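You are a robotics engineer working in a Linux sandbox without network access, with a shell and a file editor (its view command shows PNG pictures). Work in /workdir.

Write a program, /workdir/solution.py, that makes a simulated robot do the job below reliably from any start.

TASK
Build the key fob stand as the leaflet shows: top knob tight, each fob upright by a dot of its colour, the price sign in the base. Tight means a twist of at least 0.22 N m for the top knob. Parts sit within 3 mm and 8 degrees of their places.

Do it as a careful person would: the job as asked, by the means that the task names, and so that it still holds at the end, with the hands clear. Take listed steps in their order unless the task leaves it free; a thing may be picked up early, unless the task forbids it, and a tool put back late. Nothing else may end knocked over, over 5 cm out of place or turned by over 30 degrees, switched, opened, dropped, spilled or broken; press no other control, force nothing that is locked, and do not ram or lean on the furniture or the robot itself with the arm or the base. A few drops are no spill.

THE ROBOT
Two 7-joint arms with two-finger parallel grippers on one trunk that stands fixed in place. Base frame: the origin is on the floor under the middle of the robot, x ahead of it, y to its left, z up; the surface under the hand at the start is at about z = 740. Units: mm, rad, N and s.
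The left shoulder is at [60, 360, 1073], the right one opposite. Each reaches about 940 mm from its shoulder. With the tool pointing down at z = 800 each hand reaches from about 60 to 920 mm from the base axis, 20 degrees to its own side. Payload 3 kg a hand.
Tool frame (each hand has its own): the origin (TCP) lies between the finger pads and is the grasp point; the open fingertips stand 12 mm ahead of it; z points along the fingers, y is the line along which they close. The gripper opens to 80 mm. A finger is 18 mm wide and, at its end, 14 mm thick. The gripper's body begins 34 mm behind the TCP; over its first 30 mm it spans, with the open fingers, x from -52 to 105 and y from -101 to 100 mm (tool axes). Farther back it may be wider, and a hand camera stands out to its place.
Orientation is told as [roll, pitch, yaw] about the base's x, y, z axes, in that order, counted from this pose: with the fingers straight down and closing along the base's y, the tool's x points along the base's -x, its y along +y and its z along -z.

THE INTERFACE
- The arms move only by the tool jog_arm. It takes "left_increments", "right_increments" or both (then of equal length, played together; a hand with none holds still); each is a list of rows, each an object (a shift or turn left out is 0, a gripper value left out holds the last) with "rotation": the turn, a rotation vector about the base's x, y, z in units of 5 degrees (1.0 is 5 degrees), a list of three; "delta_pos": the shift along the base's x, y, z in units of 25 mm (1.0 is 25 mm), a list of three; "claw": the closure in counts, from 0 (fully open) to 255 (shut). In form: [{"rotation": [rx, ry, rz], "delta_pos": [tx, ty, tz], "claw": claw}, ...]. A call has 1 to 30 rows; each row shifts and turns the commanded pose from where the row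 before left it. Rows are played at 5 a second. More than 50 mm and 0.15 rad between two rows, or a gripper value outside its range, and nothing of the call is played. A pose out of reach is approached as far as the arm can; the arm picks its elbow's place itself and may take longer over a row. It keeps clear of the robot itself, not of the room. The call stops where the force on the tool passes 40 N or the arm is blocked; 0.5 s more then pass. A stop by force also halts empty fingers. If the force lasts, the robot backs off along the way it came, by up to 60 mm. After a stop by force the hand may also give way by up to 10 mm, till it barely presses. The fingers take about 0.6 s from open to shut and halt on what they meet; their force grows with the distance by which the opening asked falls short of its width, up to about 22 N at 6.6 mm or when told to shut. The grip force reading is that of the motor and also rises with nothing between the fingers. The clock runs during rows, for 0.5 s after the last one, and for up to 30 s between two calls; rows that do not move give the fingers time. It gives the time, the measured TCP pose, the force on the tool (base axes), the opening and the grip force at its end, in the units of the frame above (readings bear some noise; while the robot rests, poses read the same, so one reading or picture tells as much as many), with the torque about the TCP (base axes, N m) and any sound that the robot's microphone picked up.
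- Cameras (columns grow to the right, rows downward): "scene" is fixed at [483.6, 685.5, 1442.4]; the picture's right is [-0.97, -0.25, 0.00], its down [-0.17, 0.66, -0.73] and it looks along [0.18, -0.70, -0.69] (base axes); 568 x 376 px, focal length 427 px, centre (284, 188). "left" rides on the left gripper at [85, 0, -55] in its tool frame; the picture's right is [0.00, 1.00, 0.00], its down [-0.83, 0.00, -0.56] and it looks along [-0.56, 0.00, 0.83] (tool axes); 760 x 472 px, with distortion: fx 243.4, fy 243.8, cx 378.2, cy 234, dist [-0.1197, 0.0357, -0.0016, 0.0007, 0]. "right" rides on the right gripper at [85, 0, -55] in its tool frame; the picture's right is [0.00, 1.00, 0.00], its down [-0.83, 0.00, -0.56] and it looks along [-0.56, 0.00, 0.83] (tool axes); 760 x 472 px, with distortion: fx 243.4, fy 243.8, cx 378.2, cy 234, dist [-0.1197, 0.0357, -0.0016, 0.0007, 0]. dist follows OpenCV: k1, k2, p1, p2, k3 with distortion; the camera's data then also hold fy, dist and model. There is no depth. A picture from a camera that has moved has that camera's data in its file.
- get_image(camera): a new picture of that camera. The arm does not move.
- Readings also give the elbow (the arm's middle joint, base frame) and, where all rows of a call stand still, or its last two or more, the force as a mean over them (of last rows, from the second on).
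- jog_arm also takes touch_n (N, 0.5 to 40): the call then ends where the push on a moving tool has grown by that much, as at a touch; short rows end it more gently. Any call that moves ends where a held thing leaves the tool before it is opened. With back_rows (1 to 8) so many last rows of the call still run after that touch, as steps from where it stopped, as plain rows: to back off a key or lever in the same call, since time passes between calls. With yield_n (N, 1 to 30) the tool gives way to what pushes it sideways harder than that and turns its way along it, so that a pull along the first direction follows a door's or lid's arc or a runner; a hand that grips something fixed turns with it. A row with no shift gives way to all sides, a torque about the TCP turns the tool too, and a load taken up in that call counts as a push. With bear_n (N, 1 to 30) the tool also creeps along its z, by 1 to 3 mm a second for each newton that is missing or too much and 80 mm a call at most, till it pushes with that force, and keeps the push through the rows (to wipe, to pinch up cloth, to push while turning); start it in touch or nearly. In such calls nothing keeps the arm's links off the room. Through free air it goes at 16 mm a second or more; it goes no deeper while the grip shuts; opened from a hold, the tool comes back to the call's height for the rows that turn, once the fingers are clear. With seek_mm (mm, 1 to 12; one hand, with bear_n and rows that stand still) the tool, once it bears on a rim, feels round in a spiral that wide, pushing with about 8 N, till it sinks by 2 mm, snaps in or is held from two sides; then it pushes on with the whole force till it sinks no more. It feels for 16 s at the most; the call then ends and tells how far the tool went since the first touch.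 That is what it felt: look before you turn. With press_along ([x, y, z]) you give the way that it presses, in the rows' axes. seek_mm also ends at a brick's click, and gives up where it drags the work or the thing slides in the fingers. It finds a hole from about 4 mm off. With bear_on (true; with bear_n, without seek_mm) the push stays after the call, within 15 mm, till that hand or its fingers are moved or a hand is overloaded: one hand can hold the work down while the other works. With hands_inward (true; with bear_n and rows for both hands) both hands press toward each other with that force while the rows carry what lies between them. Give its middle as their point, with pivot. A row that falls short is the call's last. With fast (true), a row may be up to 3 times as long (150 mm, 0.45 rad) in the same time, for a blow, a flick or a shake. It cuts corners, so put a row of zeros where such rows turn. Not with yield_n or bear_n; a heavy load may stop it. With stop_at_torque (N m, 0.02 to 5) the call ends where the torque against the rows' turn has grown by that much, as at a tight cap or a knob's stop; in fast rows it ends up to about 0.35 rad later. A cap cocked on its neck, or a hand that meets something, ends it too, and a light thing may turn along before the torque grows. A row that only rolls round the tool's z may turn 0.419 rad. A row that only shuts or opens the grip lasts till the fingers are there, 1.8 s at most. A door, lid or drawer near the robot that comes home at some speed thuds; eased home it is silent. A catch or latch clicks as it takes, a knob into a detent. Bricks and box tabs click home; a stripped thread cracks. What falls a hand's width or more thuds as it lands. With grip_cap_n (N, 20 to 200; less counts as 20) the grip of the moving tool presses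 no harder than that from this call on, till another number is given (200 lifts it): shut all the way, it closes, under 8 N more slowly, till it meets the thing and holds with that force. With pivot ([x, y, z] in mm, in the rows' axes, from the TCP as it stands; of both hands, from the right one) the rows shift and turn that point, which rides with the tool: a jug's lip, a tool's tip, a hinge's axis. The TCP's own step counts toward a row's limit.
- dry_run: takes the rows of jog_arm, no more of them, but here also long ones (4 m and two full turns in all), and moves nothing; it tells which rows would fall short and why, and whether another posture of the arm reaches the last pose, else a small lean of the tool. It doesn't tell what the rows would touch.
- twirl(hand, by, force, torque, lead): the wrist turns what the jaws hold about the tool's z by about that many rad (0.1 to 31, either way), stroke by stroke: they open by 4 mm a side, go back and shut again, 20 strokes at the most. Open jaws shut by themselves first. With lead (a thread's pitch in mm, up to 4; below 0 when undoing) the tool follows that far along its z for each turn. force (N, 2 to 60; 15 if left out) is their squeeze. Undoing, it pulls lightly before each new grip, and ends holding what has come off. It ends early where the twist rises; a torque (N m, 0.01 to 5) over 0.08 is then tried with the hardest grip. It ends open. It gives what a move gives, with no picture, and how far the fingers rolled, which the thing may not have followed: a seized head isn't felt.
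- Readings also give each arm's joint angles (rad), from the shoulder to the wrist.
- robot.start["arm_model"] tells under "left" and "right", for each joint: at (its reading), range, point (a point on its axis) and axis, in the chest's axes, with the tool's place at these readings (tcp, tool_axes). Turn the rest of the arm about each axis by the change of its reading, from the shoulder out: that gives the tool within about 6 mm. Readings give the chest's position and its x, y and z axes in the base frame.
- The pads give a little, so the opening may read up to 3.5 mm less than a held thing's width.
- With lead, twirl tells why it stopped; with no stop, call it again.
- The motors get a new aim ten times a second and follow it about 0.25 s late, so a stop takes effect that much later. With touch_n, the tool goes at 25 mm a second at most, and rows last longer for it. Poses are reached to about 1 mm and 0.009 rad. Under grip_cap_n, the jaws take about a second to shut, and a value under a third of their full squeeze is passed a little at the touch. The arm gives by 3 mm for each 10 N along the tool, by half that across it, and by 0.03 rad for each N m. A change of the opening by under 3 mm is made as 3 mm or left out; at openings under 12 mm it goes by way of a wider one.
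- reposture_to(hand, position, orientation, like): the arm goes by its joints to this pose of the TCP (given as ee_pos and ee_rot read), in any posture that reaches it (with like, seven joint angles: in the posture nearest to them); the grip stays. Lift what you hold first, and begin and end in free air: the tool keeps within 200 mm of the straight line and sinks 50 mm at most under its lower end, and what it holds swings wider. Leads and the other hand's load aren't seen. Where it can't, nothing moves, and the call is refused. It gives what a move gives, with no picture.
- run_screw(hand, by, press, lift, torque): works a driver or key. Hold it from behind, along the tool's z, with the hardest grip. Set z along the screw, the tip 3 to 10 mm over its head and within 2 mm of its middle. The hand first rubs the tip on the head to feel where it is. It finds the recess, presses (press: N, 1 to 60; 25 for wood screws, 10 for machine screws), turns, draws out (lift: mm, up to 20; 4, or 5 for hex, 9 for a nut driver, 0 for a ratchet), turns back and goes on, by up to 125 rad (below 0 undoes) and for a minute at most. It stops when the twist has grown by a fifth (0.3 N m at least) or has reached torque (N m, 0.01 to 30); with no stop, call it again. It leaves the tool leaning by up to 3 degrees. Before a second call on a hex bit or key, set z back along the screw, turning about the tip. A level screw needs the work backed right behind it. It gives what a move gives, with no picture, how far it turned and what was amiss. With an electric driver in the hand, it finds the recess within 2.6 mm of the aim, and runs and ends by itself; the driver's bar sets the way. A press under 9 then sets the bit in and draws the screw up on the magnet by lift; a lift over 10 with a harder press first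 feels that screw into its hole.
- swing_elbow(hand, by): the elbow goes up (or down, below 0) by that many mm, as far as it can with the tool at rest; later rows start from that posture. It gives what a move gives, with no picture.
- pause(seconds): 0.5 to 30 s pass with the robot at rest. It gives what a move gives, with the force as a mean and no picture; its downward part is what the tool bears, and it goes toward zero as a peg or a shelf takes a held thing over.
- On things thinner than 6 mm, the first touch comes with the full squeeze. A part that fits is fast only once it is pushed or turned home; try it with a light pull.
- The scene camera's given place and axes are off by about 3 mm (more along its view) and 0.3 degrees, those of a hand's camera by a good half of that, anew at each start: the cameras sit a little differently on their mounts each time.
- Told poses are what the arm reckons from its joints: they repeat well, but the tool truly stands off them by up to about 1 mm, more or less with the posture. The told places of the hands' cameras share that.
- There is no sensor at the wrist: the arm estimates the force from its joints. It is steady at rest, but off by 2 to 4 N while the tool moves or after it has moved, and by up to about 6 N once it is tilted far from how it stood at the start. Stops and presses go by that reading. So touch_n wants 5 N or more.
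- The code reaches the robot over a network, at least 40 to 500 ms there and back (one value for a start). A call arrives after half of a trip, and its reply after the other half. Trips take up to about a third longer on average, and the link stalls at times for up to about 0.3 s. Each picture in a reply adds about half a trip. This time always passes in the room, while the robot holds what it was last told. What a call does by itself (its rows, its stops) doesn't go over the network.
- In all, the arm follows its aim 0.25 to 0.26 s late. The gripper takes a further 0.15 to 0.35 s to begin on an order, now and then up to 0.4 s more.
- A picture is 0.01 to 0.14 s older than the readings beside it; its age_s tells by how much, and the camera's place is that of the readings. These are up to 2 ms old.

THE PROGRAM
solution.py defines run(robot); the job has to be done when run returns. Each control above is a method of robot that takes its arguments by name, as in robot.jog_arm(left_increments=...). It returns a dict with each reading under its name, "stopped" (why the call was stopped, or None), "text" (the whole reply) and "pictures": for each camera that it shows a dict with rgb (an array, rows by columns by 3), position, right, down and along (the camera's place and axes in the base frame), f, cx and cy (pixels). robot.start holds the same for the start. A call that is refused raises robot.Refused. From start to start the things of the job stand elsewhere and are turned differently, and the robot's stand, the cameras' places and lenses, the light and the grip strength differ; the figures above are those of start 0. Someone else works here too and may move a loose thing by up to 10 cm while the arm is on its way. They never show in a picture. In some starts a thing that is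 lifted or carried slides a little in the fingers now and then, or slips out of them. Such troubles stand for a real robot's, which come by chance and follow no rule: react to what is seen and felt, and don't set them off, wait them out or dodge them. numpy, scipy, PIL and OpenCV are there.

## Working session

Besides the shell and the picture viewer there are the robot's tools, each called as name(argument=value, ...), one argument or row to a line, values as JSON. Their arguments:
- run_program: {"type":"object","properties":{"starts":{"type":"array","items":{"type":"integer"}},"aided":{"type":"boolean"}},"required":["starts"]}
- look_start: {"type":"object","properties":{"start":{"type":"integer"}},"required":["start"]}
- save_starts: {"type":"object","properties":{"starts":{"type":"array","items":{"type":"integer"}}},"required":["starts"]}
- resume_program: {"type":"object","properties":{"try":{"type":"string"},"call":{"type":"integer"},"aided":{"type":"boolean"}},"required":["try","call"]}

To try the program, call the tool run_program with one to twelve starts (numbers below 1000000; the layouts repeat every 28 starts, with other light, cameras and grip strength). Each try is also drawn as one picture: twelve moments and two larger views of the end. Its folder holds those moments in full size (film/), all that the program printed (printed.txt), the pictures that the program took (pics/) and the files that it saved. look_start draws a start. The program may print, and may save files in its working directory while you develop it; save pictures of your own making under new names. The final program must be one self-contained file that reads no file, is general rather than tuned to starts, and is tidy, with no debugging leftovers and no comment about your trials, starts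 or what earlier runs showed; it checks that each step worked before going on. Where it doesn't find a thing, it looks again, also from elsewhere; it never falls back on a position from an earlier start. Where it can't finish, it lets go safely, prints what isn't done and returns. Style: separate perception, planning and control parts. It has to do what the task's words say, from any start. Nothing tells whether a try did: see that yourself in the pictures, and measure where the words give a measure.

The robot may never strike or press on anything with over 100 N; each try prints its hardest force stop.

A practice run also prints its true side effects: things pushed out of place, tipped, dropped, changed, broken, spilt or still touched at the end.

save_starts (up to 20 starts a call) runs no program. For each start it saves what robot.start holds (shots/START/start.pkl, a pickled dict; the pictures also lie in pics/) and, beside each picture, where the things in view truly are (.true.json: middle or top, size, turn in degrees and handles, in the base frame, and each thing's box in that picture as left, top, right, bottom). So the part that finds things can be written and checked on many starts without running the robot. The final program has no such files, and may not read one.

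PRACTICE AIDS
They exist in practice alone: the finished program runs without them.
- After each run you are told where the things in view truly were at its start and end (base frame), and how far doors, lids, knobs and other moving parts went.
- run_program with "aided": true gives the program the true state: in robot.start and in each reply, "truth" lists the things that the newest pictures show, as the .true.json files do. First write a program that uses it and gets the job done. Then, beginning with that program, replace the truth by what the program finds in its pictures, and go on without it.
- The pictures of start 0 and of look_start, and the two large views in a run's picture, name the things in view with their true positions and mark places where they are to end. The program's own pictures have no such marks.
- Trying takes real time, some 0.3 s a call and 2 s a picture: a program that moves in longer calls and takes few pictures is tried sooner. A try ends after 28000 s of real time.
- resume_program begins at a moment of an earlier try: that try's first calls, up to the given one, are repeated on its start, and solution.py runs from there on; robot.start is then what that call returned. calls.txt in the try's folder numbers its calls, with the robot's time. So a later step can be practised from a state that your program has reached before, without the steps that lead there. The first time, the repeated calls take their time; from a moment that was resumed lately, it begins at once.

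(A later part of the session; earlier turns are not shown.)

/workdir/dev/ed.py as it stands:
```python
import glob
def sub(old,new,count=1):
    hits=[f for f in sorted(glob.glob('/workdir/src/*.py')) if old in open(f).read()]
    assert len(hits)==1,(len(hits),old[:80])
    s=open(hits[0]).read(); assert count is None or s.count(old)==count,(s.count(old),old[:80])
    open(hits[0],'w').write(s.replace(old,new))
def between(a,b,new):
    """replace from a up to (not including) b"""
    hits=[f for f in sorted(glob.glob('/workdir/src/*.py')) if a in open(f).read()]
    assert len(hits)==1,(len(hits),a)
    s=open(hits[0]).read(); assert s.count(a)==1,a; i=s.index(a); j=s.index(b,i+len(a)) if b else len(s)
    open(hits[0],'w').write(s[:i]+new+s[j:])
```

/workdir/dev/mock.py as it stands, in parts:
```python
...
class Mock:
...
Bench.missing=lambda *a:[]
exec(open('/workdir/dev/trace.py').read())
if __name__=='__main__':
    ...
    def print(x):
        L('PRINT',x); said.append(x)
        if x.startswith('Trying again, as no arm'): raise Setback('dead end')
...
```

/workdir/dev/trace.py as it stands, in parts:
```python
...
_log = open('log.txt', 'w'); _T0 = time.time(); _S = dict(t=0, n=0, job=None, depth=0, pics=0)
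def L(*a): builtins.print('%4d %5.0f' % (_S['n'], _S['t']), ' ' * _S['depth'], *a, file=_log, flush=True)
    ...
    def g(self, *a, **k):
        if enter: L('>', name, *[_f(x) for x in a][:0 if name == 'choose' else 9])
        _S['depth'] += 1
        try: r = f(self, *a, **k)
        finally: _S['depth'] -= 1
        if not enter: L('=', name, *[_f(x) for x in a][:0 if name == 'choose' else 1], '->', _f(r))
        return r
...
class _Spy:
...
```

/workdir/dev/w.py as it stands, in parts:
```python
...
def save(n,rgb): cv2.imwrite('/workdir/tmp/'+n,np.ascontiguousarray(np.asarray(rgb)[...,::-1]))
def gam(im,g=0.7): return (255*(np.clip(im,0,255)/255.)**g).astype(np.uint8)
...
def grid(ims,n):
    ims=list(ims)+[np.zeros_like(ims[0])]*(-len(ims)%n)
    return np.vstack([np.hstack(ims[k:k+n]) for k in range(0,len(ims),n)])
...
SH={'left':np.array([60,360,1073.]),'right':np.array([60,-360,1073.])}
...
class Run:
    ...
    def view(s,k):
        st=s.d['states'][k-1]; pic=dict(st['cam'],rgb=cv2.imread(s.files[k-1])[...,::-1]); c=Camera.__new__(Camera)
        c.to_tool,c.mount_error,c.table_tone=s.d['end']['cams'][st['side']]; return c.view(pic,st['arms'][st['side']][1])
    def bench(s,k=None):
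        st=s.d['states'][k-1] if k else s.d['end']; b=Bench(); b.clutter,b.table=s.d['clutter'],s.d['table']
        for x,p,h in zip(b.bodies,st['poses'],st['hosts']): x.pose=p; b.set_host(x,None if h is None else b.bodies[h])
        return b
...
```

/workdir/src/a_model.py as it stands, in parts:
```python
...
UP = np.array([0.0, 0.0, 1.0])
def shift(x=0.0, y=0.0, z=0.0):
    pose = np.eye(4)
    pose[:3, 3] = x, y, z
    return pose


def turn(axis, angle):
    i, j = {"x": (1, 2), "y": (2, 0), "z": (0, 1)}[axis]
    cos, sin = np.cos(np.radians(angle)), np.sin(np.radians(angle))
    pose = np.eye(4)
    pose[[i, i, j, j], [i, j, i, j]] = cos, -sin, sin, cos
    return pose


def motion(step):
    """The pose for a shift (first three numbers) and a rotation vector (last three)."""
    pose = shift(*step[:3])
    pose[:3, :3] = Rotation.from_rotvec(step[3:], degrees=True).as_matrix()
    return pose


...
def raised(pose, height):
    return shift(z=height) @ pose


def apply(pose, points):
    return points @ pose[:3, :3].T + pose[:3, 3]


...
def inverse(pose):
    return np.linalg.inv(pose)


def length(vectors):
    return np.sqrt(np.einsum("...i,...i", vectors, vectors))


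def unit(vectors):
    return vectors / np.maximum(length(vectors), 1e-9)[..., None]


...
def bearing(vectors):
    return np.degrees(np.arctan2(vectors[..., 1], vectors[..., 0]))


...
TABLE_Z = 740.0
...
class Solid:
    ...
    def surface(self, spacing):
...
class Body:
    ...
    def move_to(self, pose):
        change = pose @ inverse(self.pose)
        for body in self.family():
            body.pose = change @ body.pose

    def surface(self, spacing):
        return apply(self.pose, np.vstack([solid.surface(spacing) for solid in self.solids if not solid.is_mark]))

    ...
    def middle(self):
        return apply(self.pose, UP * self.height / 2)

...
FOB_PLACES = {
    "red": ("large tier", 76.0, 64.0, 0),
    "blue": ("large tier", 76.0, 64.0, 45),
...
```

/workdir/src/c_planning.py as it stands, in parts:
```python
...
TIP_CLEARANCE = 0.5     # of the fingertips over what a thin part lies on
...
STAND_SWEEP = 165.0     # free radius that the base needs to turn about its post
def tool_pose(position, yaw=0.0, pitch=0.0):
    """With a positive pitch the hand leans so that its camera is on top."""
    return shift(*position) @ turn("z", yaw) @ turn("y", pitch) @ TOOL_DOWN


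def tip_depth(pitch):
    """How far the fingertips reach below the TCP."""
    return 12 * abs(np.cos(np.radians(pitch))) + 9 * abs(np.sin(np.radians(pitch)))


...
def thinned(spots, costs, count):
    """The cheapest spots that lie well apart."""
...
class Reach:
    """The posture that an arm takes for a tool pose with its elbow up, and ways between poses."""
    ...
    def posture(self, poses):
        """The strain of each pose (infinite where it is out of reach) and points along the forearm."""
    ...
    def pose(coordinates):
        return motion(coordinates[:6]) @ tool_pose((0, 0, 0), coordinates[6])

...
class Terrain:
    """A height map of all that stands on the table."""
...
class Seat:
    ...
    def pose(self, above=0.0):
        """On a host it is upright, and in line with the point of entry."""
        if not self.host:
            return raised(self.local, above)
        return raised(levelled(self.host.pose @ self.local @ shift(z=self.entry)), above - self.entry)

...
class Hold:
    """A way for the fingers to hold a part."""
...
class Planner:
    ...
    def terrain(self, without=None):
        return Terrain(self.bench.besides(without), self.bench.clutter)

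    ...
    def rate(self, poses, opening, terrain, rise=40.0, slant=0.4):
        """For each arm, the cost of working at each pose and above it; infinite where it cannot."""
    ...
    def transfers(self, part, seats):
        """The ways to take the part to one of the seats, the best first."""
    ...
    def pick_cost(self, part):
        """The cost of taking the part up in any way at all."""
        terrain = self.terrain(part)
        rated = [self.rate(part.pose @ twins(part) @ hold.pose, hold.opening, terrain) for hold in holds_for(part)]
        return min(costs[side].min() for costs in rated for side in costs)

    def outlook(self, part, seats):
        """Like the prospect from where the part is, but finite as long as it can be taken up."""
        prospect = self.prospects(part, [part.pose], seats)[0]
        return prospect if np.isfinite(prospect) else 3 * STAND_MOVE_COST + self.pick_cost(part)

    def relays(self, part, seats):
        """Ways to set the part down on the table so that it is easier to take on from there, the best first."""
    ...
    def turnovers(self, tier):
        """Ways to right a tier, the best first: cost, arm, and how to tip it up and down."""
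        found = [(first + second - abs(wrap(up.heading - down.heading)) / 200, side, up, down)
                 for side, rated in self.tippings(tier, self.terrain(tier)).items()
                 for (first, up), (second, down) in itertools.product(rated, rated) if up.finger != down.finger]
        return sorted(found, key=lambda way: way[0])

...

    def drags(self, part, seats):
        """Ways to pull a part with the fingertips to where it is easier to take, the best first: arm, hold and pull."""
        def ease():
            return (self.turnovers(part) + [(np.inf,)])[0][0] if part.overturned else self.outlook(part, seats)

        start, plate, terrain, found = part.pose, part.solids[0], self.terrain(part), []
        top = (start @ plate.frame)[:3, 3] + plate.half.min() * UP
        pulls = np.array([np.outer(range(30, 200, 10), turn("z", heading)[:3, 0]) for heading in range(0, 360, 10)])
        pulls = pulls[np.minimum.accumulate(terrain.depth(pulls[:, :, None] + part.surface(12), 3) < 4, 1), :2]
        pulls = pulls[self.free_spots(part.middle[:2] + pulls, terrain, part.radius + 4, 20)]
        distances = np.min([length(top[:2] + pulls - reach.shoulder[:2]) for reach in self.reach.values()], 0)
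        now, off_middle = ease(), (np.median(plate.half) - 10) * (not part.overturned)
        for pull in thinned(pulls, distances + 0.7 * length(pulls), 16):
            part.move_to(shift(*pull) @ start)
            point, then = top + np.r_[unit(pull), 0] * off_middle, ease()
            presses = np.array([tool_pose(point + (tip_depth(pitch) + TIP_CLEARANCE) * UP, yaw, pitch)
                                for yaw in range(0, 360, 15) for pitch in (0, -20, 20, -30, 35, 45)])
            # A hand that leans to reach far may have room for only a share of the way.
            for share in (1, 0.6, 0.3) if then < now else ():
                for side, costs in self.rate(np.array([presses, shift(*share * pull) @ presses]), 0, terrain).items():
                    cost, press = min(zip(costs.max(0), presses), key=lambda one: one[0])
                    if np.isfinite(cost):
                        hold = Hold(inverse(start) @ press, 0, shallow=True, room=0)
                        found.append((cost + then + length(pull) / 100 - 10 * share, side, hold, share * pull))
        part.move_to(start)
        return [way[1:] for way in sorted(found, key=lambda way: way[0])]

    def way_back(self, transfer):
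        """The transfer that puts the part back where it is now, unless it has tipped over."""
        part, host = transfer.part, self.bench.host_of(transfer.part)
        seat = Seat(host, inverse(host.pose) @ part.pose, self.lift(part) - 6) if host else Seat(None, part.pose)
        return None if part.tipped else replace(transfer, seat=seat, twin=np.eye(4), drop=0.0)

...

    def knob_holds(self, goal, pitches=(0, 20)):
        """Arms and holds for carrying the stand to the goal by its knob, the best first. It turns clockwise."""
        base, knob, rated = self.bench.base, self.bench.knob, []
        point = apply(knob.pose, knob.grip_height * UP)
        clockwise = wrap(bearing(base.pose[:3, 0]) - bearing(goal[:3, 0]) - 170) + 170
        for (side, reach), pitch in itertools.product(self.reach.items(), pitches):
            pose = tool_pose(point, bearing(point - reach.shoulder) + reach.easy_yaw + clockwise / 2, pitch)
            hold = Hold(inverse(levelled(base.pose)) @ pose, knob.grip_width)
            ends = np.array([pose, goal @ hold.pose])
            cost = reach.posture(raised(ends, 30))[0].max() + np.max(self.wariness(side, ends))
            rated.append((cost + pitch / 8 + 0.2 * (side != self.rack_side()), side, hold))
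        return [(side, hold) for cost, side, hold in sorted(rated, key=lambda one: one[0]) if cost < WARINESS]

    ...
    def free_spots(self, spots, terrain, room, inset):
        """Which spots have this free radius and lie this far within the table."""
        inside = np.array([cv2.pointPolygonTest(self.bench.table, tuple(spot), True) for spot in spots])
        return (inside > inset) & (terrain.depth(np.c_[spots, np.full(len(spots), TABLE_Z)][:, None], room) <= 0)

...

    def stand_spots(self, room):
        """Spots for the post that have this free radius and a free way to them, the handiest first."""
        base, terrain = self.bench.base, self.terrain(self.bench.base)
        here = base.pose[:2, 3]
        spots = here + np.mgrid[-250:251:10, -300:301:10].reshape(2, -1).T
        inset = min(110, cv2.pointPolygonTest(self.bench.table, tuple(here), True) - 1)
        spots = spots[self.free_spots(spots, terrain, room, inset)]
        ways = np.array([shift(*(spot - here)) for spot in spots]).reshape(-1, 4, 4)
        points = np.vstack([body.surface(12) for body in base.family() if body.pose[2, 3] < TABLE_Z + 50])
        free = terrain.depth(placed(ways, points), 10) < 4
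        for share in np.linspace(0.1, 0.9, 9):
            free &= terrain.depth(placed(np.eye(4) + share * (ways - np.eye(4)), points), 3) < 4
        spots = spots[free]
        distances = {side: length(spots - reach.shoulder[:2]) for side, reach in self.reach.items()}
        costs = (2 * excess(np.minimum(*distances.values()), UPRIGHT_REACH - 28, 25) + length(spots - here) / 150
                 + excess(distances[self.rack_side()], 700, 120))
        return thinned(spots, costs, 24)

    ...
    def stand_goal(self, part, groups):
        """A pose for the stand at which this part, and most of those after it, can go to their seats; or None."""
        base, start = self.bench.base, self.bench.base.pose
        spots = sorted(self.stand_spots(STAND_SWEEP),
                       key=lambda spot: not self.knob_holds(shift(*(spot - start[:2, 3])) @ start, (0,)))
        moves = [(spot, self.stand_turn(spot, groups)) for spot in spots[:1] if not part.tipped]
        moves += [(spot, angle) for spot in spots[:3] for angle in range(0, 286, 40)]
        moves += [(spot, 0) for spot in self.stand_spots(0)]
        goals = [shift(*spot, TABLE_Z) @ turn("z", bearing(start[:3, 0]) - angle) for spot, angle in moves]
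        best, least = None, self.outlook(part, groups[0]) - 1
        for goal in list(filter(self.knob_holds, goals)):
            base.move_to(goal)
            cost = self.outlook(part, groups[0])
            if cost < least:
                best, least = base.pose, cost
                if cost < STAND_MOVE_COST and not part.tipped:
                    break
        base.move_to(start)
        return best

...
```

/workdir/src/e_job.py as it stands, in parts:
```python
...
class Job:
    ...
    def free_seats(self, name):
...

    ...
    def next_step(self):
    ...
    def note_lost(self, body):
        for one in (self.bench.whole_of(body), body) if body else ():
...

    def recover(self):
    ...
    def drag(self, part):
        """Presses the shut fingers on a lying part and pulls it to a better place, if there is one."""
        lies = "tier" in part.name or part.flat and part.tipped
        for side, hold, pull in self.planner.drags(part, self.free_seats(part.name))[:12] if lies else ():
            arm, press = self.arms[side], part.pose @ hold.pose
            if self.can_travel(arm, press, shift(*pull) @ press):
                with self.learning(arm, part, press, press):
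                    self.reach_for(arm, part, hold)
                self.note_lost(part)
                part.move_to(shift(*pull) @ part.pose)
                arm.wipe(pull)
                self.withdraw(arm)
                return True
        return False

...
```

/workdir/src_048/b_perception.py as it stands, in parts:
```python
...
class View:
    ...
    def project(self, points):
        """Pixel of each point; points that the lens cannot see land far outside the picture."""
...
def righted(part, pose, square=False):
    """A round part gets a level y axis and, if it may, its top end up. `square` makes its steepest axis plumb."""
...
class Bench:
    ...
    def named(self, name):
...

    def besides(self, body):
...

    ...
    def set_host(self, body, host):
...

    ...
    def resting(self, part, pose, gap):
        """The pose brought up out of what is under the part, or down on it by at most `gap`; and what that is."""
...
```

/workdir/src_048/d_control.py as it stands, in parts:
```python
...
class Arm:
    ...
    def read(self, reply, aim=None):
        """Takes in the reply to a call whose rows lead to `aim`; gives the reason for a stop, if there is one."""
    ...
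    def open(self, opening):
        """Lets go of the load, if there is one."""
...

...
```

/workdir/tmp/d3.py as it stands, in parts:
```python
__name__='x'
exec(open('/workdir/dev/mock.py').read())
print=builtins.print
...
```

```bash
cd /workdir && cat > dev/drops.py <<'E'
"""drops.py SEED0 SEED1 [kinds]: a carried fob lands somewhere; does the planner get it seated?"""
import sys; _a=sys.argv[1:]; __name__='x'
exec(open('/workdir/dev/mock.py').read())
RUNS=[d.split('/')[-2] for d in sorted(glob.glob('/workdir/runs/04[478]_*/states.pkl'))]
KINDS=_a[2].split(',') if len(_a)>2 else ['edge','rack','lean','base','table','tier']
def sample(kind,f,B,rng):
    T=Terrain(B.besides(f),[]); lie=lambda: turn('z',rng.uniform(0,360))@turn('y',90)@shift(z=-f.height/2)
    def depth(p): return T.depth(replace(f,pose=p).surface(3)[None],0)[0]
    for _ in range(3000):
        if kind in('edge','table'):
            c=B.rack.middle+(B.base.middle-B.rack.middle)*rng.uniform(0,1); p=shift(*(c[:2]+rng.normal(0,90,2)),TABLE_Z+3.6)@lie()
            if depth(p)>0 or cv2.pointPolygonTest(B.table,tuple(p[:2,3]),True)<-10: continue
            if kind=='edge' and T.depth(replace(f,pose=p).surface(3)[None],3)[0]<=0: continue
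            return p
        if kind in('rack','base','tier'):
            h,z={'rack':(B.rack,14),'base':(B.base,24),'tier':(B.named('large tier'),16)}[kind]
            p=shift(*(h.pose[:2,3]+rng.uniform(-130,130,2)),h.pose[2,3]+z+4.6)@lie(); m=apply(p,UP*24)
            under=Terrain([h],[]).depth(m[None,None]+[[[8,0,0]],[[-8,0,0]],[[0,8,0]],[[0,-8,0]]],0)
            if depth(p)<=0 and (under>-8).all(): return raised(p,-1)
        if kind=='lean':
            half=B.rack.solids[0].half; k=rng.integers(4); a=rng.uniform(18,40)
            p=B.rack.pose@turn('z',90*k)@shift(half[k%2],rng.uniform(-1,1)*half[1-k%2],14.3)@turn('y',a)@shift(rng.uniform(0,25),0,3.5)@lie()
            low=replace(f,pose=p).surface(3)[:,2].min()-TABLE_Z
            if 0<low<1 and Terrain([b for b in B.besides(f) if b is not B.rack],[]).depth(replace(f,pose=p).surface(3)[None],0)[0]<=0: return p
def setup(seed):
    global M
    rng=np.random.default_rng(seed); kind=KINDS[seed%len(KINDS)]; name=RUNS[rng.integers(len(RUNS))]; R=Run(name); B0=R.bench()
    ks=[(k,a[2]) for k,s in enumerate(R.d['states']) for a in s['arms'].values() if a[2] and B0.bodies[a[2]].flat and s['tight']]
    if not ks: return None
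    k,i=ks[rng.integers(len(ks))]; st=R.d['states'][k]; M=Mock(0,0,0); job=Job(_Spy(M)); b=job.bench; b.clutter,b.table=R.d['clutter'],R.d['table']
    for x,p,h in zip(b.bodies,st['poses'],st['hosts']): x.pose=p; b.set_host(x,None if h is None else b.bodies[h])
    for j,x in enumerate(b.bodies):
        if x in b.parts and j not in st['todo']: job.seated[x]=min(job.seats[x.name],key=lambda s:length(s.pose()[:3,3]-x.pose[:3,3]))
    job.knob_tight=True; f=b.bodies[i]; p=sample(kind,f,b,rng)
    if p is None: return None
    f.move_to(p); b.set_host(f,b.resting(f,p,0)[1]); return kind,name,job,f
if len(_a)>1:
  for seed in range(int(_a[0]),int(_a[1])):
    os.makedirs(f'/workdir/runs/drop{seed}',exist_ok=True); _log=open(f'/workdir/runs/drop{seed}/log.txt','w'); _S.update(n=0,depth=0); t0=time.time(); said=[]
    s=setup(seed)
    if not s: continue
    kind,name,job,f=s; at0=f.middle; res='patience'; others=[p for p in job.to_place if p is not f]
    Job.to_place=property(lambda j:[f]*(f not in j.seated))
    for n in range(9):
        try: job.recover(); job.next_step()
        except Setback as e:
            L('PRINT',e); said.append(str(e)[:30]); job.note_lost(e.lost)
            if 'no arm' in str(e): res='DEAD'; break
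        except Exception: res=traceback.format_exc()[-500:]; break
        if f in job.seated: res='ok'; break
    txt=open(_log.name).read()
    builtins.print(seed,kind,name[-3:],f.name,at0,res,'steps',n+1,'drags',txt.count('bear_n'),'%.0fs'%(time.time()-t0),sorted({h for _,h in M.hits}),said[:2],f.middle if res!='ok' else '',flush=True)
E
grep -n "def make_rack" -A8 src/a_model.py; (timeout 570 python3 dev/drops.py 0 30 > tmp/dA.txt 2>&1 & timeout 570 python3 dev/drops.py 30 60 > tmp/dB.txt 2>&1; wait); cat tmp/dA.txt tmp/dB.txt | cut -c1-200
```

```text
293:def make_rack():
294-    rack = Body("rack", [box("beech", 156, 180, (0, RACK_THICKNESS))], RACK_THICKNESS)
295-    for (column, colour), row in itertools.product(enumerate(FOB_PLACES), range(4)):
296-        fob = make_fob(colour)
297-        fob.pose = shift(40 * row - 60, 62 - 62 * column, RACK_FLOOR)
298-        rack.riders.append(fob)
299-    return rack
300-
301-
0 edge 135 green fob [430.5 -81.5 743.6] DEAD steps 3 drags 0 49s [] ['the fingers have missed the gr', 'the fingers have missed the gr'] [430.5 -81.5 742.8]
1 rack 119 blue fob [ 612.2 -126.6  757.6] ok steps 2 drags 0 25s [] [] 
2 lean 135 red fob [ 430.8 -179.3  751.4] DEAD steps 1 drags 0 20s [] ['no arm can take the red fob to'] [ 430.8 -179.3  751.4]
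3 base 134 red fob [477.  315.2 767.6] ok steps 2 drags 0 25s [] [] 
4 table 132 sign [835.4 -36.7 743.6] ok steps 2 drags 0 28s [] [] 
6 edge 117 blue fob [ 880.7 -170.9  743.6] DEAD steps 1 drags 0 8s [] ['no arm can take the blue fob t'] [ 880.7 -170.9  743.6]
7 rack 138 green fob [ 617.9 -388.1  757.5] ok steps 2 drags 0 17s [] [] 
8 lean 132 blue fob [ 688.5 -353.9  754.3] DEAD steps 1 drags 0 20s [] ['no arm can take the blue fob t'] [ 688.5 -353.9  754.3]
9 base 115 green fob [ 693.4 -188.5  766.3] ok steps 2 drags 0 26s [] [] 
10 table 133 sign [ 767.5 -194.1  743.6] ok steps 1 drags 0 11s [] [] 
11 tier 107 red fob [668.3 -88.8 803.3] ok steps 1 drags 0 11s [] [] 
12 edge 129 red fob [ 727.8 -238.5  743.6] ok steps 2 drags 1 47s [] [] 
13 rack 137 blue fob [611.6 -22.6 757.3] ok steps 2 drags 0 23s [] [] 
14 lean 108 blue fob [642.5  51.6 752.3] ok steps 2 drags 0 18s [] [] 
15 base 138 green fob [ 605.  -110.7  767.5] ok steps 1 drags 0 10s [] [] 
16 table 124 blue fob [ 642.2 -257.9  743.6] ok steps 2 drags 0 22s [] [] 
18 edge 137 red fob [555.3  71.6 743.6] ok steps 2 drags 0 34s [] [] 
19 rack 128 blue fob [585.3  21.4 757.5] ok steps 2 drags 0 17s [] [] 
20 lean 136 red fob [ 654.5 -157.3  751.2] DEAD steps 1 drags 0 14s [] ['no arm can take the red fob to'] [ 654.5 -157.3  751.2]
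21 base 112 green fob [ 790.9 -146.6  766.5] ok steps 3 drags 0 45s [] [] 
22 table 133 blue fob [ 848.  -239.6  743.6] ok steps 1 drags 0 11s [] [] 
24 edge 114 blue fob [533.4  98.1 743.6] ok steps 2 drags 0 25s [] [] 
25 rack 121 red fob [ 603.5 -202.9  757.2] ok steps 2 drags 0 14s [] [] 
26 lean 136 blue fob [681.   48.6 751.6] ok steps 2 drags 0 18s [] [] 
30 edge 106 red fob [ 845.  -130.9  743.6] DEAD steps 1 drags 0 34s [] ['no arm can take the red fob to'] [ 845.  -130.9  743.6]
31 rack 124 green fob [ 473.3 -393.   756.5] ok steps 2 drags 0 24s [] [] 
32 lean 136 red fob [611.7  10.2 749.6] DEAD steps 1 drags 0 25s [] ['no arm can take the red fob to'] [611.7  10.2 749.6]
33 base 136 blue fob [678.2 331.5 767.8] ok steps 2 drags 0 19s [] [] 
34 table 105 red fob [872.1  97.6 743.6] DEAD steps 1 drags 0 13s [] ['no arm can take the red fob to'] [872.1  97.6 743.6]
35 tier 106 blue fob [644.8 240.3 802.8] ok steps 2 drags 1 66s [] [] 
36 edge 114 red fob [709.5 -32.9 743.6] ok steps 3 drags 0 46s [] [] 
37 rack 108 blue fob [658.8   0.4 758. ] ok steps 2 drags 0 17s [] [] 
38 lean 110 blue fob [ 708.9 -308.4  754.2] ok steps 2 drags 0 24s [] [] 
39 base 139 blue fob [689.7  70.  767.2] ok steps 3 drags 0 27s [] [] 
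40 table 124 green fob [627.7   3.5 743.6] ok steps 2 drags 0 17s [] [] 
42 edge 106 green fob [693.1  84.2 743.6] ok steps 2 drags 0 20s [] [] 
43 rack 121 green fob [ 521.4 -298.8  756.9] ok steps 2 drags 0 17s [] [] 
44 lean 130 red fob [ 726.8 -227.   752.6] DEAD steps 1 drags 0 15s [] ['no arm can take the red fob to'] [ 726.8 -227.   752.6]
45 base 137 blue fob [549.4 273.6 766.8] ok steps 2 drags 0 31s [] [] 
46 table 121 green fob [ 759.5 -306.3  743.6] ok steps 2 drags 0 22s [] [] 
48 edge 107 blue fob [644.4 -96.9 743.6] ok steps 3 drags 0 52s [] [] 
49 rack 105 blue fob [ 738.7 -253.7  757.7] ok steps 2 drags 0 23s [] [] 
50 lean 133 green fob [ 604.2 -283.3  754.8] ok steps 2 drags 0 20s [] [] 
51 base 114 sign [658.8   2.6 766.8] ok steps 1 drags 0 11s ['base'] [] 
52 table 139 green fob [ 651.7 -172.4  743.6] ok steps 1 drags 0 14s [] [] 
```

```bash
cd /workdir && cat > tmp/dd.py <<'E'
import sys; _seeds=eval(sys.argv[1]); sys.argv=sys.argv[:1]
exec(open('/workdir/dev/drops.py').read()); print=builtins.print
ims=[]
for seed in _seeds:
    kind,name,job,f=setup(seed); B=job.bench; c=f.middle[:2]; im=np.full((400,400,3),255,np.uint8)
    px=lambda P: np.int32(200-(np.asarray(P)[:,:2]-c)[:,::-1]*1.0)
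    for corners,top in sorted(job.planner.terrain(f).known,key=lambda p:p[1]): g=int(np.clip(230-(top-740)*1.1,0,255)); cv2.fillPoly(im,[px(corners)],(g,g,g))
    cv2.polylines(im,[px(B.table)],True,(0,160,0),1)
    for corners,top in Terrain([f],[]).known: cv2.fillPoly(im,[px(corners)],(255,0,0))
    cv2.putText(im,f'{seed} {kind} {c.round()}',(5,15),0,0.5,(0,0,255)); ims.append(im)
save('a.png',grid(ims,4))
E
python3 tmp/dd.py '[2,6,8,20,30,32,34,44]'
```

```text
(no output)
```

View /workdir/tmp/a.png

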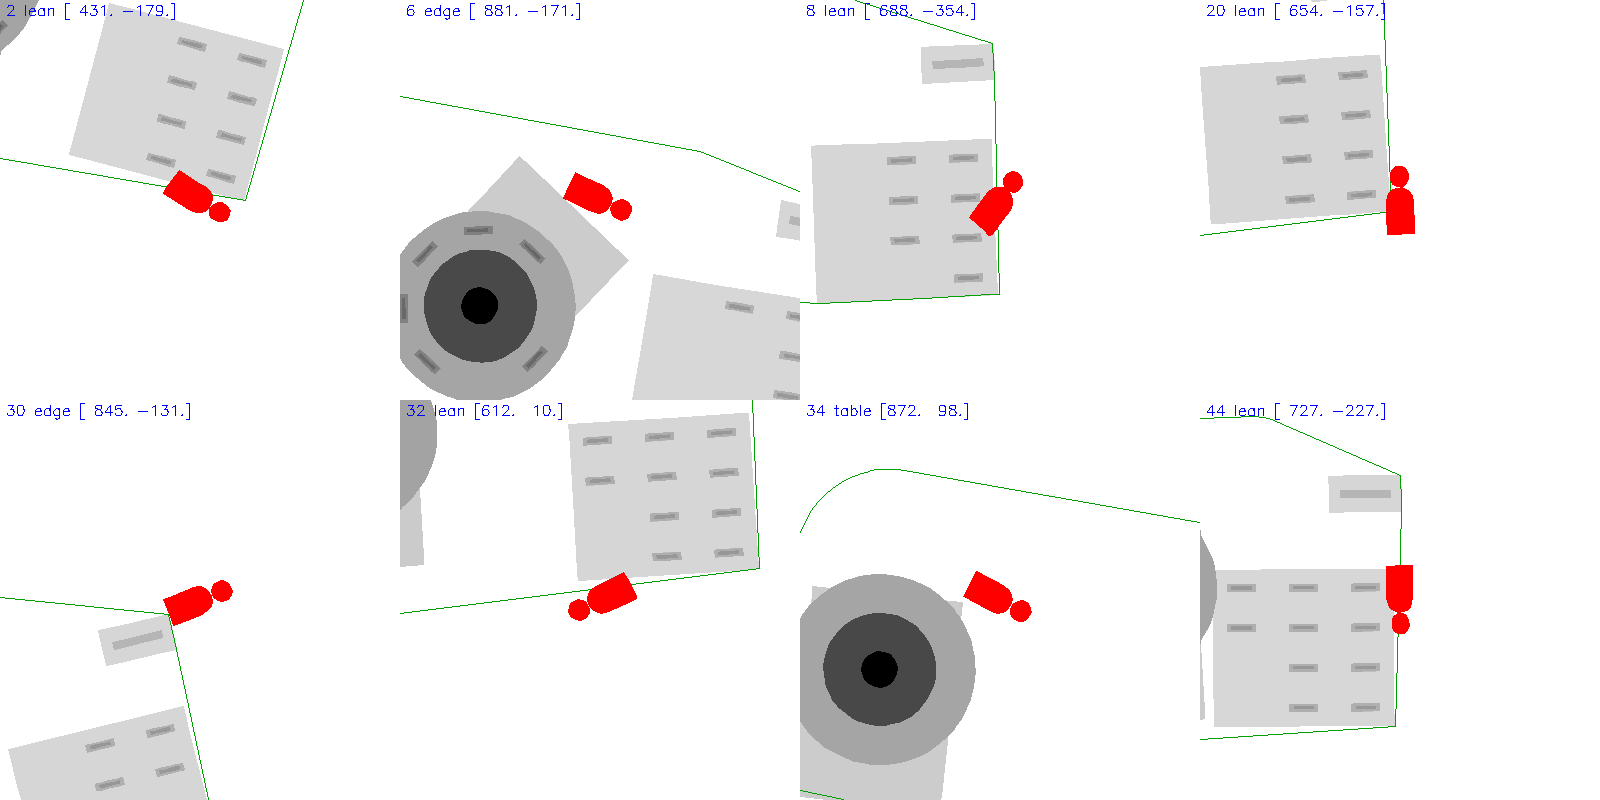

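```bash
cd /workdir && cat > tmp/d2.py <<'E'
import sys; _seeds=eval(sys.argv[1]); sys.argv=sys.argv[:1]
exec(open('/workdir/dev/drops.py').read()); print=builtins.print
for seed in _seeds:
    kind,name,job,f=setup(seed); B=job.bench; P=job.planner; s0=B.base.pose
    print(seed,name,s0[:2,3],len(P.stand_spots(STAND_SWEEP)),np.array(P.stand_spots(0)).round().astype(int).tolist())
    print([len(P.knob_holds(shift(*(s-s0[:2,3]))@s0)) for s in P.stand_spots(0)])
    B.base.move_to(shift(-200,400)@s0); print('without stand',P.pick_cost(f),P.outlook(f,job.free_seats(f.name)),len(P.drags(f,job.free_seats(f.name))))
E
python3 tmp/d2.py '[6,34]'; grep -n "self.table" src/b_perception.py; sed -n '/    def survey/,/    def [a-z_]*(/p' src/b_perception.py | head -50
```

```text
6 047_start117 [774.3 -51.8] 6 [[774, -32], [794, 108], [784, 58], [804, 158], [844, 128], [834, 78]]
[1, 0, 0, 0, 0, 0]
without stand 2.2637001057579464 7.191551866083072 27
34 044_start105 [802.6 218. ] 0 [[763, 128], [773, 178]]
[1, 1]
without stand 4.3218704728676345 94.32187047286763 45
42:        self.table_tone = np.float32(table_tone)
62:        return np.stack([(red + green + blue) / 3, red - green, green - blue], -1) - self.table_tone
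90:        self.mount_error, self.table_tone = np.zeros(3), np.zeros(3)
94:        return View(picture, hand, self.mount_error, self.table_tone)
110:        self.table_tone = np.percentile(tones, 30, axis=0)
112:            apart = length(tones[:, 1:] - self.table_tone[1:])
113:            self.table_tone = np.median(tones[apart <= np.percentile(apart, 40)], 0)
496:        self.table = None       # an outline within which there surely is table
530:            self.table = outline(np.vstack([thing.surface(10) for thing in things]))
    def survey(self, views):
        """Finds all things, the big ones and the surest first; returns those that it cannot find."""
        top, found = TopView(views), []
        things = [self.base, self.rack, self.holder, *self.stack]
        for round_ones in (False, True):
            known = [body for thing in found for body in thing.family()]
            sightings = [(score, pose, body) for body in things if (body.symmetry == 0) == round_ones
                         for score, pose in top.sightings(body, standing(body), known)]
            for score, pose, body in sorted(sightings, key=lambda sighting: -sighting[0]):
                taken = any(length(pose[:3, 3] - other.pose[:3, 3]) < 28 for other in found)
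                if score > SIGHTED and body not in found and not taken:
                    body.move_to(pose)
                    found.append(body)
        if len(found) == len(things):
            self.table = outline(np.vstack([thing.surface(10) for thing in things]))
            self.map_clutter(views)
        return [thing for thing in things if thing not in found]

    def map_clutter(self, views):
```

```bash
cd /workdir && grep -n -A16 "def knob_grip" src_046/c_planning.py; cat > tmp/a1.py <<'E'
exec(open('/workdir/dev/w.py').read())
r=Reach(SH['left'])
for d in range(720,900,20):
    print(d,[(p,r.posture(raised(tool_pose((60+d,360,959),r.easy_yaw,p),30)[None])[0].round(1)[0].item()) for p in (-30,-20,-10,0,10,20,30,45)])
print()
for d in range(720,900,20):
    print(d,[(p,r.posture(raised(shift(60+d,360,959)@turn('y',p)@tool_pose((0,0,0),r.easy_yaw),30)[None])[0].round(1)[0].item()) for p in (-30,-20,-10,0,10,20,30,45)])
E
python3 tmp/a1.py
```

```text
605:    def knob_grip(self, turn_by=0.0, spot=None):
606-        """The arm, and its hold on the stand, for turning the knob clockwise by that much, here and at the spot."""
607-        base, knob = self.bench.base, self.bench.knob
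608-        point = apply(knob.pose, knob.grip_height * UP)
609-        spots = np.array([point[:2], point[:2] if spot is None else spot])
610-        side = min(self.reach, key=lambda one: (one != self.rack_side())
611-                   + max(length(spots - self.reach[one].shoulder[:2]).max(), UPRIGHT_REACH - 20))
612-        reach = self.reach[side]
613-        pose = tool_pose(point, bearing(point - reach.shoulder) + reach.easy_yaw + turn_by / 2)
614-        return side, Hold(inverse(levelled(base.pose)) @ pose, knob.grip_width)
615-
616-    def post_grips(self, goal):
617-        """Arms and grips for carrying the base to the goal by its post, the best first."""
618-        base = self.bench.base
619-        grips = np.array([tool_pose(base.grip_height * UP, yaw, pitch)
620-                          for yaw in range(0, 360, 90) for pitch in range(-45, 50, 15)])
621-        terrain = Terrain([body for body in self.bench.bodies if body is not base], self.bench.clutter)
720 [(-30, 0.0), (-20, 0.0), (-10, 0.0), (0, 0.0), (10, 0.0), (20, 1.0), (30, inf), (45, inf)]
740 [(-30, 0.0), (-20, 0.0), (-10, 0.0), (0, 0.0), (10, 0.4), (20, inf), (30, inf), (45, inf)]
760 [(-30, 0.0), (-20, 0.0), (-10, 0.0), (0, 0.1), (10, 2.1), (20, inf), (30, inf), (45, inf)]
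780 [(-30, 0.0), (-20, 0.0), (-10, 0.0), (0, 1.3), (10, inf), (20, inf), (30, inf), (45, inf)]
800 [(-30, 0.0), (-20, 0.0), (-10, 0.8), (0, inf), (10, inf), (20, inf), (30, inf), (45, inf)]
820 [(-30, 0.0), (-20, 0.5), (-10, inf), (0, inf), (10, inf), (20, inf), (30, inf), (45, inf)]
840 [(-30, 0.5), (-20, 2.3), (-10, inf), (0, inf), (10, inf), (20, inf), (30, inf), (45, inf)]
860 [(-30, 2.1), (-20, inf), (-10, inf), (0, inf), (10, inf), (20, inf), (30, inf), (45, inf)]
880 [(-30, inf), (-20, inf), (-10, inf), (0, inf), (10, inf), (20, inf), (30, inf), (45, inf)]

720 [(-30, 1.1), (-20, 0.0), (-10, 0.0), (0, 0.0), (10, 0.1), (20, inf), (30, inf), (45, inf)]
740 [(-30, 0.8), (-20, 0.0), (-10, 0.0), (0, 0.0), (10, 1.3), (20, inf), (30, inf), (45, inf)]
760 [(-30, 0.5), (-20, 0.0), (-10, 0.0), (0, 0.1), (10, inf), (20, inf), (30, inf), (45, inf)]
780 [(-30, 0.3), (-20, 0.0), (-10, 0.0), (0, 1.3), (10, inf), (20, inf), (30, inf), (45, inf)]
800 [(-30, 0.1), (-20, 0.0), (-10, 0.2), (0, inf), (10, inf), (20, inf), (30, inf), (45, inf)]
820 [(-30, 0.0), (-20, 0.0), (-10, 1.5), (0, inf), (10, inf), (20, inf), (30, inf), (45, inf)]
840 [(-30, 0.0), (-20, 0.5), (-10, inf), (0, inf), (10, inf), (20, inf), (30, inf), (45, inf)]
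860 [(-30, 0.1), (-20, 2.2), (-10, inf), (0, inf), (10, inf), (20, inf), (30, inf), (45, inf)]
880 [(-30, 1.2), (-20, inf), (-10, inf), (0, inf), (10, inf), (20, inf), (30, inf), (45, inf)]
```

```bash
cd /workdir && cat > tmp/a1.py <<'E'
exec(open('/workdir/dev/w.py').read())
ims=[]; seen={}
for d in sorted(glob.glob('/workdir/runs/0[2-4]*/states.pkl'))[::-1]:
    name=d.split('/')[-2]; n=int(name.split('start')[1])%28
    if n in seen: continue
    R=Run(name)
    if len(R.d['states'])<40: continue
    B=R.bench(9); g=np.mgrid[190:-190:-2,190:-190:-2].transpose(1,2,0); P=apply(B.rack.pose,np.dstack([g,0*g[...,:1]]).reshape(-1,3))
    out=np.zeros((190,190,3),np.uint8)
    for k in sorted(range(1,9),key=lambda k:-length((R.view(k).origin-B.rack.middle+(40,40,0))[:2])):
        v=R.view(k); uv=v.project(P).reshape(190,190,2).astype(np.float32); ok=(uv[...,0]>0)&(uv[...,0]<759)&(uv[...,1]>0)&(uv[...,1]<400)
        out[ok]=cv2.remap(v.rgb,uv[...,0],uv[...,1],1)[ok]
    out=gam(out); cv2.rectangle(out,(95-45-22,95-39-22),(95+45+22,95+39+22),(255,0,0)); cv2.putText(out,str(n),(3,12),0,.4,(255,255,0)); seen[n]=out
save('a.png',grid([seen[n] for n in sorted(seen)],7))
E
python3 tmp/a1.py
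```

```text
(no output)
```

View /workdir/tmp/a.png

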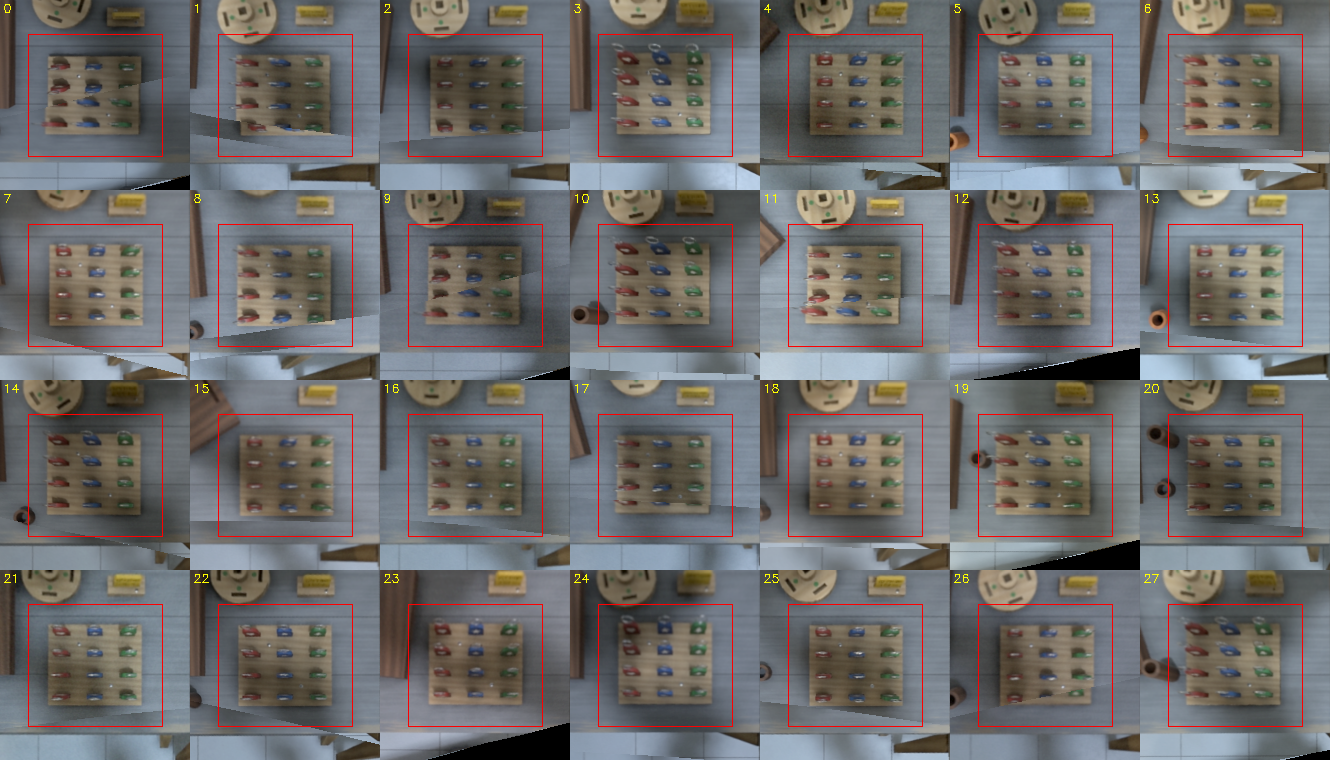

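```bash
cd /workdir && sed -n '/^def levelled/,/^$/p;/^def righted/,/^$/p;/^def motion/,/^$/p' src/*.py; cat > tmp/e1.py <<'E'
exec(open('/workdir/dev/ed.py').read())
sub('pitches=(0, 20)):','pitches=(0, -20, -30)):')
sub('rated.append((cost + pitch / 8 +','rated.append((cost - pitch / 8 +')
between('    def drags(self, part, seats):','    def way_back(','''    def pulls(self, part, terrain):
        """Offsets by which a lying part can slide to a free spot, the handiest first."""
        pulls = np.array([np.outer(range(20, 200, 10), turn("z", heading)[:3, 0]) for heading in range(0, 360, 10)])
        pulls = pulls[np.minimum.accumulate(terrain.depth(pulls[:, :, None] + part.surface(12), 3) < 4, 1)]
        pulls = pulls[terrain.depth((pulls[:, None] + part.surface(12)) * (1, 1, 0), 6) <= TABLE_Z, :2]
        pulls = pulls[self.free_spots(part.middle[:2] + pulls, terrain, 0, -35 if part.flat else 20)]
        spots = part.middle[:2] + pulls
        costs = np.min([length(spots - reach.shoulder[:2]) for reach in self.reach.values()], 0) + 0.7 * length(pulls)
        for room, inset in ((32, -35), (45, -35), (45, 10)):
            costs -= 100 * self.free_spots(spots, terrain, room, inset)
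        return thinned(pulls, costs, 16)

    def drags(self, part, seats):
        """Ways to pull a part with the fingertips to where it is easier to take, the best first: arm, hold and pull."""
        def ease():
            return (self.turnovers(part) + [(np.inf,)])[0][0] if part.overturned else self.outlook(part, seats)

        start, plate, surface, terrain, found = part.pose, part.solids[0], part.surface(4), self.terrain(part), []
        normal, centre = (start @ plate.frame)[:3, [plate.half.argmin(), 3]].T
        if abs(normal[2]) < 0.7 or not (part.flat or "tier" in part.name):
            return []
        level = start @ motion(np.r_[0, 0, 0, np.degrees(np.cross(normal * np.sign(normal[2]), UP)) @ start[:3, :3]])
        now, off_centre = ease(), (np.median(plate.half) - 10) * (not part.overturned)
        for pull in self.pulls(part, terrain):
            part.move_to(self.bench.resting(part, shift(*pull) @ raised(level, part.height), np.inf)[0])
            point, then = centre + off_centre * np.cross(normal, np.cross(np.r_[unit(pull), 0], normal)), ease()
            point[2] = surface[length(surface[:, :2] - point[:2]) < 16, 2].max()
            presses = np.array([tool_pose(point + (tip_depth(pitch) + TIP_CLEARANCE) * UP, yaw, pitch)
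                                for yaw in range(0, 360, 15) for pitch in (0, -20, 20, -30, 35, 45)])
            # A hand that leans to reach far may have room for only a share of the way.
            for share in (1, 0.6, 0.3) if then < now else ():
                for side, costs in self.rate(np.array([presses, shift(*share * pull) @ presses]), 0, terrain).items():
                    cost, press = min(zip(costs.max(0), presses), key=lambda one: one[0])
                    if np.isfinite(cost):
                        hold = Hold(inverse(start) @ press, 0, shallow=True, room=0)
                        found.append((cost + then + length(pull) / 100 - 10 * share, side, hold, share * pull))
        part.move_to(start)
        return [way[1:] for way in sorted(found, key=lambda way: way[0])]

''')
sub('''        lies = "tier" in part.name or part.flat and part.tipped
        for side, hold, pull in self.planner.drags(part, self.free_seats(part.name))[:12] if lies else ():
''','''        for side, hold, pull in self.planner.drags(part, self.free_seats(part.name))[:12]:
''')
E
python3 tmp/e1.py; python3 dev/lint.py | grep -v "ARITY\|foreign"; sed -i 's/for seed in range(int(_a\[0\]),int(_a\[1\])):/for seed in (eval(_a[0]) if _a[1]=="-" else range(int(_a[0]),int(_a[1]))):/' dev/drops.py; (timeout 570 python3 dev/drops.py '[2,6,8,20,12]' - > tmp/dA.txt 2>&1 & timeout 570 python3 dev/drops.py '[30,32,34,44,35]' - > tmp/dB.txt 2>&1; wait); cat tmp/dA.txt tmp/dB.txt | cut -c1-200
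```

```text
def motion(step):
    """The pose for a shift (first three numbers) and a rotation vector (last three)."""
    pose = shift(*step[:3])
    pose[:3, :3] = Rotation.from_rotvec(step[3:], degrees=True).as_matrix()
    return pose

def levelled(pose):
    return shift(*pose[:3, 3]) @ turn("z", bearing(pose[:3, 0]))

def righted(part, pose, square=False):
    """A round part gets a level y axis and, if it may, its top end up. `square` makes its steepest axis plumb."""
    axes = pose[:3, :3]
    if not part.symmetry:
        axis = axes[:, 2] * (-1 if part.reversible and axes[2, 2] < 0 else 1)
        across = unit(np.cross(UP, axis) + (0, 1e-6, 0))
        axes = np.c_[np.cross(across, axis), across, axis]
    if square:
        steepest = axes[:, np.argmax(np.abs(axes[2]))]
        axes = Rotation.align_vectors(UP, steepest * np.sign(steepest[2]))[0].as_matrix() @ axes
    pose = shift(*apply(pose, UP * part.height / 2))
    pose[:3, :3] = axes
    return pose @ shift(z=-part.height / 2)

undefined set()
long []
2 lean 135 red fob [ 430.8 -179.3  751.4] DEAD steps 4 drags 3 106s ['green fob'] ['no arm can take the red fob to'] [449.   72.  743.9]
6 edge 117 blue fob [ 880.7 -170.9  743.6] ok steps 2 drags 0 17s [] [] 
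8 lean 132 blue fob [ 688.5 -353.9  754.3] ok steps 3 drags 1 40s [] [] 
20 lean 136 red fob [ 654.5 -157.3  751.2] DEAD steps 1 drags 0 15s [] ['no arm can take the red fob to'] [ 654.5 -157.3  751.2]
12 edge 129 red fob [ 727.8 -238.5  743.6] ok steps 3 drags 1 56s [] [] 
30 edge 106 red fob [ 845.  -130.9  743.6] DEAD steps 1 drags 0 28s [] ['no arm can take the red fob to'] [ 845.  -130.9  743.6]
32 lean 136 red fob [611.7  10.2 749.6] DEAD steps 4 drags 3 114s [] ['no arm can take the red fob to'] [581.7 272.2 742.9]
34 table 105 red fob [872.1  97.6 743.6] DEAD steps 1 drags 0 10s [] ['no arm can take the red fob to'] [872.1  97.6 743.6]
44 lean 130 red fob [ 726.8 -227.   752.6] ok steps 4 drags 1 51s [] [] 
35 tier 106 blue fob [644.8 240.3 802.8] ok steps 2 drags 1 59s [] [] 
```

```bash
cd /workdir && cat > tmp/e1.py <<'E'
exec(open('/workdir/dev/ed.py').read())
between('        level = start @ motion(np.r_[0, 0, 0, np.degrees(np.cross(normal','        now, off_centre','''        level = raised(righted(part, start, square=True), part.height)
''')
sub('shift(*pull) @ raised(level, part.height), np.inf)[0])','shift(*pull) @ level, np.inf)[0])')
E
python3 tmp/e1.py; cat > tmp/d2.py <<'E'
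import sys; _seeds=eval(sys.argv[1]); sys.argv=sys.argv[:1]
exec(open('/workdir/dev/drops.py').read()); print=builtins.print
for seed in _seeds:
    kind,name,job,f=setup(seed); B=job.bench; P=job.planner; seats=job.free_seats(f.name); print(seed,B.base.pose[:2,3],len(seats))
    for k in range(2):
        D=P.drags(f,seats)
        print(' at',f.middle,'z',f.pose[:3,2],'pick %.1f out %.1f'%(P.pick_cost(f),P.outlook(f,seats)),'tr',len(P.transfers(f,seats)),'rel',len(P.relays(f,seats)),'goal',P.stand_goal(f,[seats]) is not None,'pulls',len(P.pulls(f,P.terrain(f))),'drags',[(s,p) for s,h,p in D[:2]])
        if not D: break
        f.move_to(B.resting(f,raised(shift(*D[0][2])@righted(f,f.pose,True),50),np.inf)[0])
E
python3 tmp/d2.py '[32,20]' > tmp/dA.txt & python3 tmp/d2.py '[30,34]' > tmp/dB.txt; wait; cat tmp/dA.txt tmp/dB.txt
```

```text
32 [777.9 268.7] 3
 at [611.7  10.2 749.6] z [-0.4  0.9 -0.2] pick inf out inf tr 0 rel 0 goal False pulls 7 drags [('left', array([-30.,  52.])), ('right', array([-30.,  52.]))]
 at [581.7  62.2 743.5] z [-0.5  0.9  0. ] pick 1.8 out 12.5 tr 4 rel 212 goal True pulls 13 drags [('left', array([47. , 17.1])), ('right', array([47. , 17.1]))]
20 [709.4 220.2] 1
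 at [ 654.5 -157.3  751.2] z [ 1.  0. -0.] pick 2.8 out 92.8 tr 0 rel 0 goal False pulls 5 drags [('right', array([-37.6, -13.7])), ('left', array([-37.6, -13.7]))]
 at [ 616.9 -171.   743.5] z [1. 0. 0.] pick 1.8 out 91.8 tr 0 rel 224 goal False pulls 4 drags []
30 [585.4 291.2] 1
 at [ 845.  -130.9  743.6] z [ 0.4 -0.9  0. ] pick inf out inf tr 0 rel 0 goal False pulls 1 drags []
34 [802.6 218. ] 4
 at [872.1  97.6 743.6] z [-0.5 -0.9  0. ] pick inf out inf tr 0 rel 0 goal False pulls 16 drags []
```

```bash
cd /workdir && cat > tmp/e1.py <<'E'
exec(open('/workdir/dev/ed.py').read())
sub('def stand_spots(self, room):','def stand_spots(self, room, inset=110):')
sub('inset = min(110, cv2','inset = min(inset, cv2')
sub('''        moves += [(spot, 0) for spot in self.stand_spots(0)]
        goals = [shift(*spot, TABLE_Z) @ turn("z", bearing(start[:3, 0]) - angle) for spot, angle in moves]
        best, least = None, self.outlook(part, groups[0]) - 1
''','''        moves += [(spot, 0) for spot in self.stand_spots(0)]
        best, least = None, self.outlook(part, groups[0]) - 1
        if least == np.inf:
            moves += [(spot, 0) for spot in self.stand_spots(0, 60)]
        goals = [shift(*spot, TABLE_Z) @ turn("z", bearing(start[:3, 0]) - angle) for spot, angle in moves]
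''')
E
python3 tmp/e1.py; python3 dev/lint.py | grep -v "ARITY\|foreign"
python3 - <<'E'
s=open('/workdir/dev/mock.py').read()
s=s.replace("exec(open('/workdir/dev/trace.py').read())","""_drag=Job.drag
def _drag2(job,part):
    r=_drag(job,part)
    if r and not part.overturned: M.fallen[part]=job.bench.resting(part,raised(righted(part,part.pose,True),70),np.inf)[0]
    return r
Job.drag=_drag2
exec(open('/workdir/dev/trace.py').read())""")
open('/workdir/dev/mock.py','w').write(s)
E
(timeout 575 python3 dev/drops.py '[34,2,20]+list(range(60,90))' - > tmp/dA.txt 2>&1 & timeout 575 python3 dev/drops.py '[32]+list(range(90,120))' - > tmp/dB.txt 2>&1; wait); cat tmp/dA.txt tmp/dB.txt | grep -c " ok "; cat tmp/dA.txt tmp/dB.txt | grep -v " ok .*\[\] \[\]" | cut -c1-200
```

```text
undefined set()
long []
37
2 lean 135 red fob [ 430.8 -179.3  751.4] ok steps 2 drags 1 50s ['green fob'] [] 
71 tier 138 red fob [663.3 -35.4 803.4] ok steps 2 drags 0 20s ['red fob'] [] 
90 edge 130 blue fob [744.   -9.6 743.6] DEAD steps 1 drags 0 29s [] ['no arm can take the blue fob t'] [744.   -9.6 743.6]
91 rack 132 red fob [ 725.8 -191.8  757.6] ok steps 2 drags 0 21s ['blue fob'] [] 
92 lean 117 blue fob [ 623.2 -381.8  755.5] ok steps 2 drags 1 26s ['blue fob', 'green fob'] [] 
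99 base 138 blue fob [ 612.1 -120.7  767.4] ok steps 2 drags 0 21s ['large tier'] ['something is in the way of the'] 
102 edge 117 red fob [859.2  25.  743.6] DEAD steps 1 drags 0 16s [] ['no arm can take the red fob to'] [859.2  25.  743.6]
```

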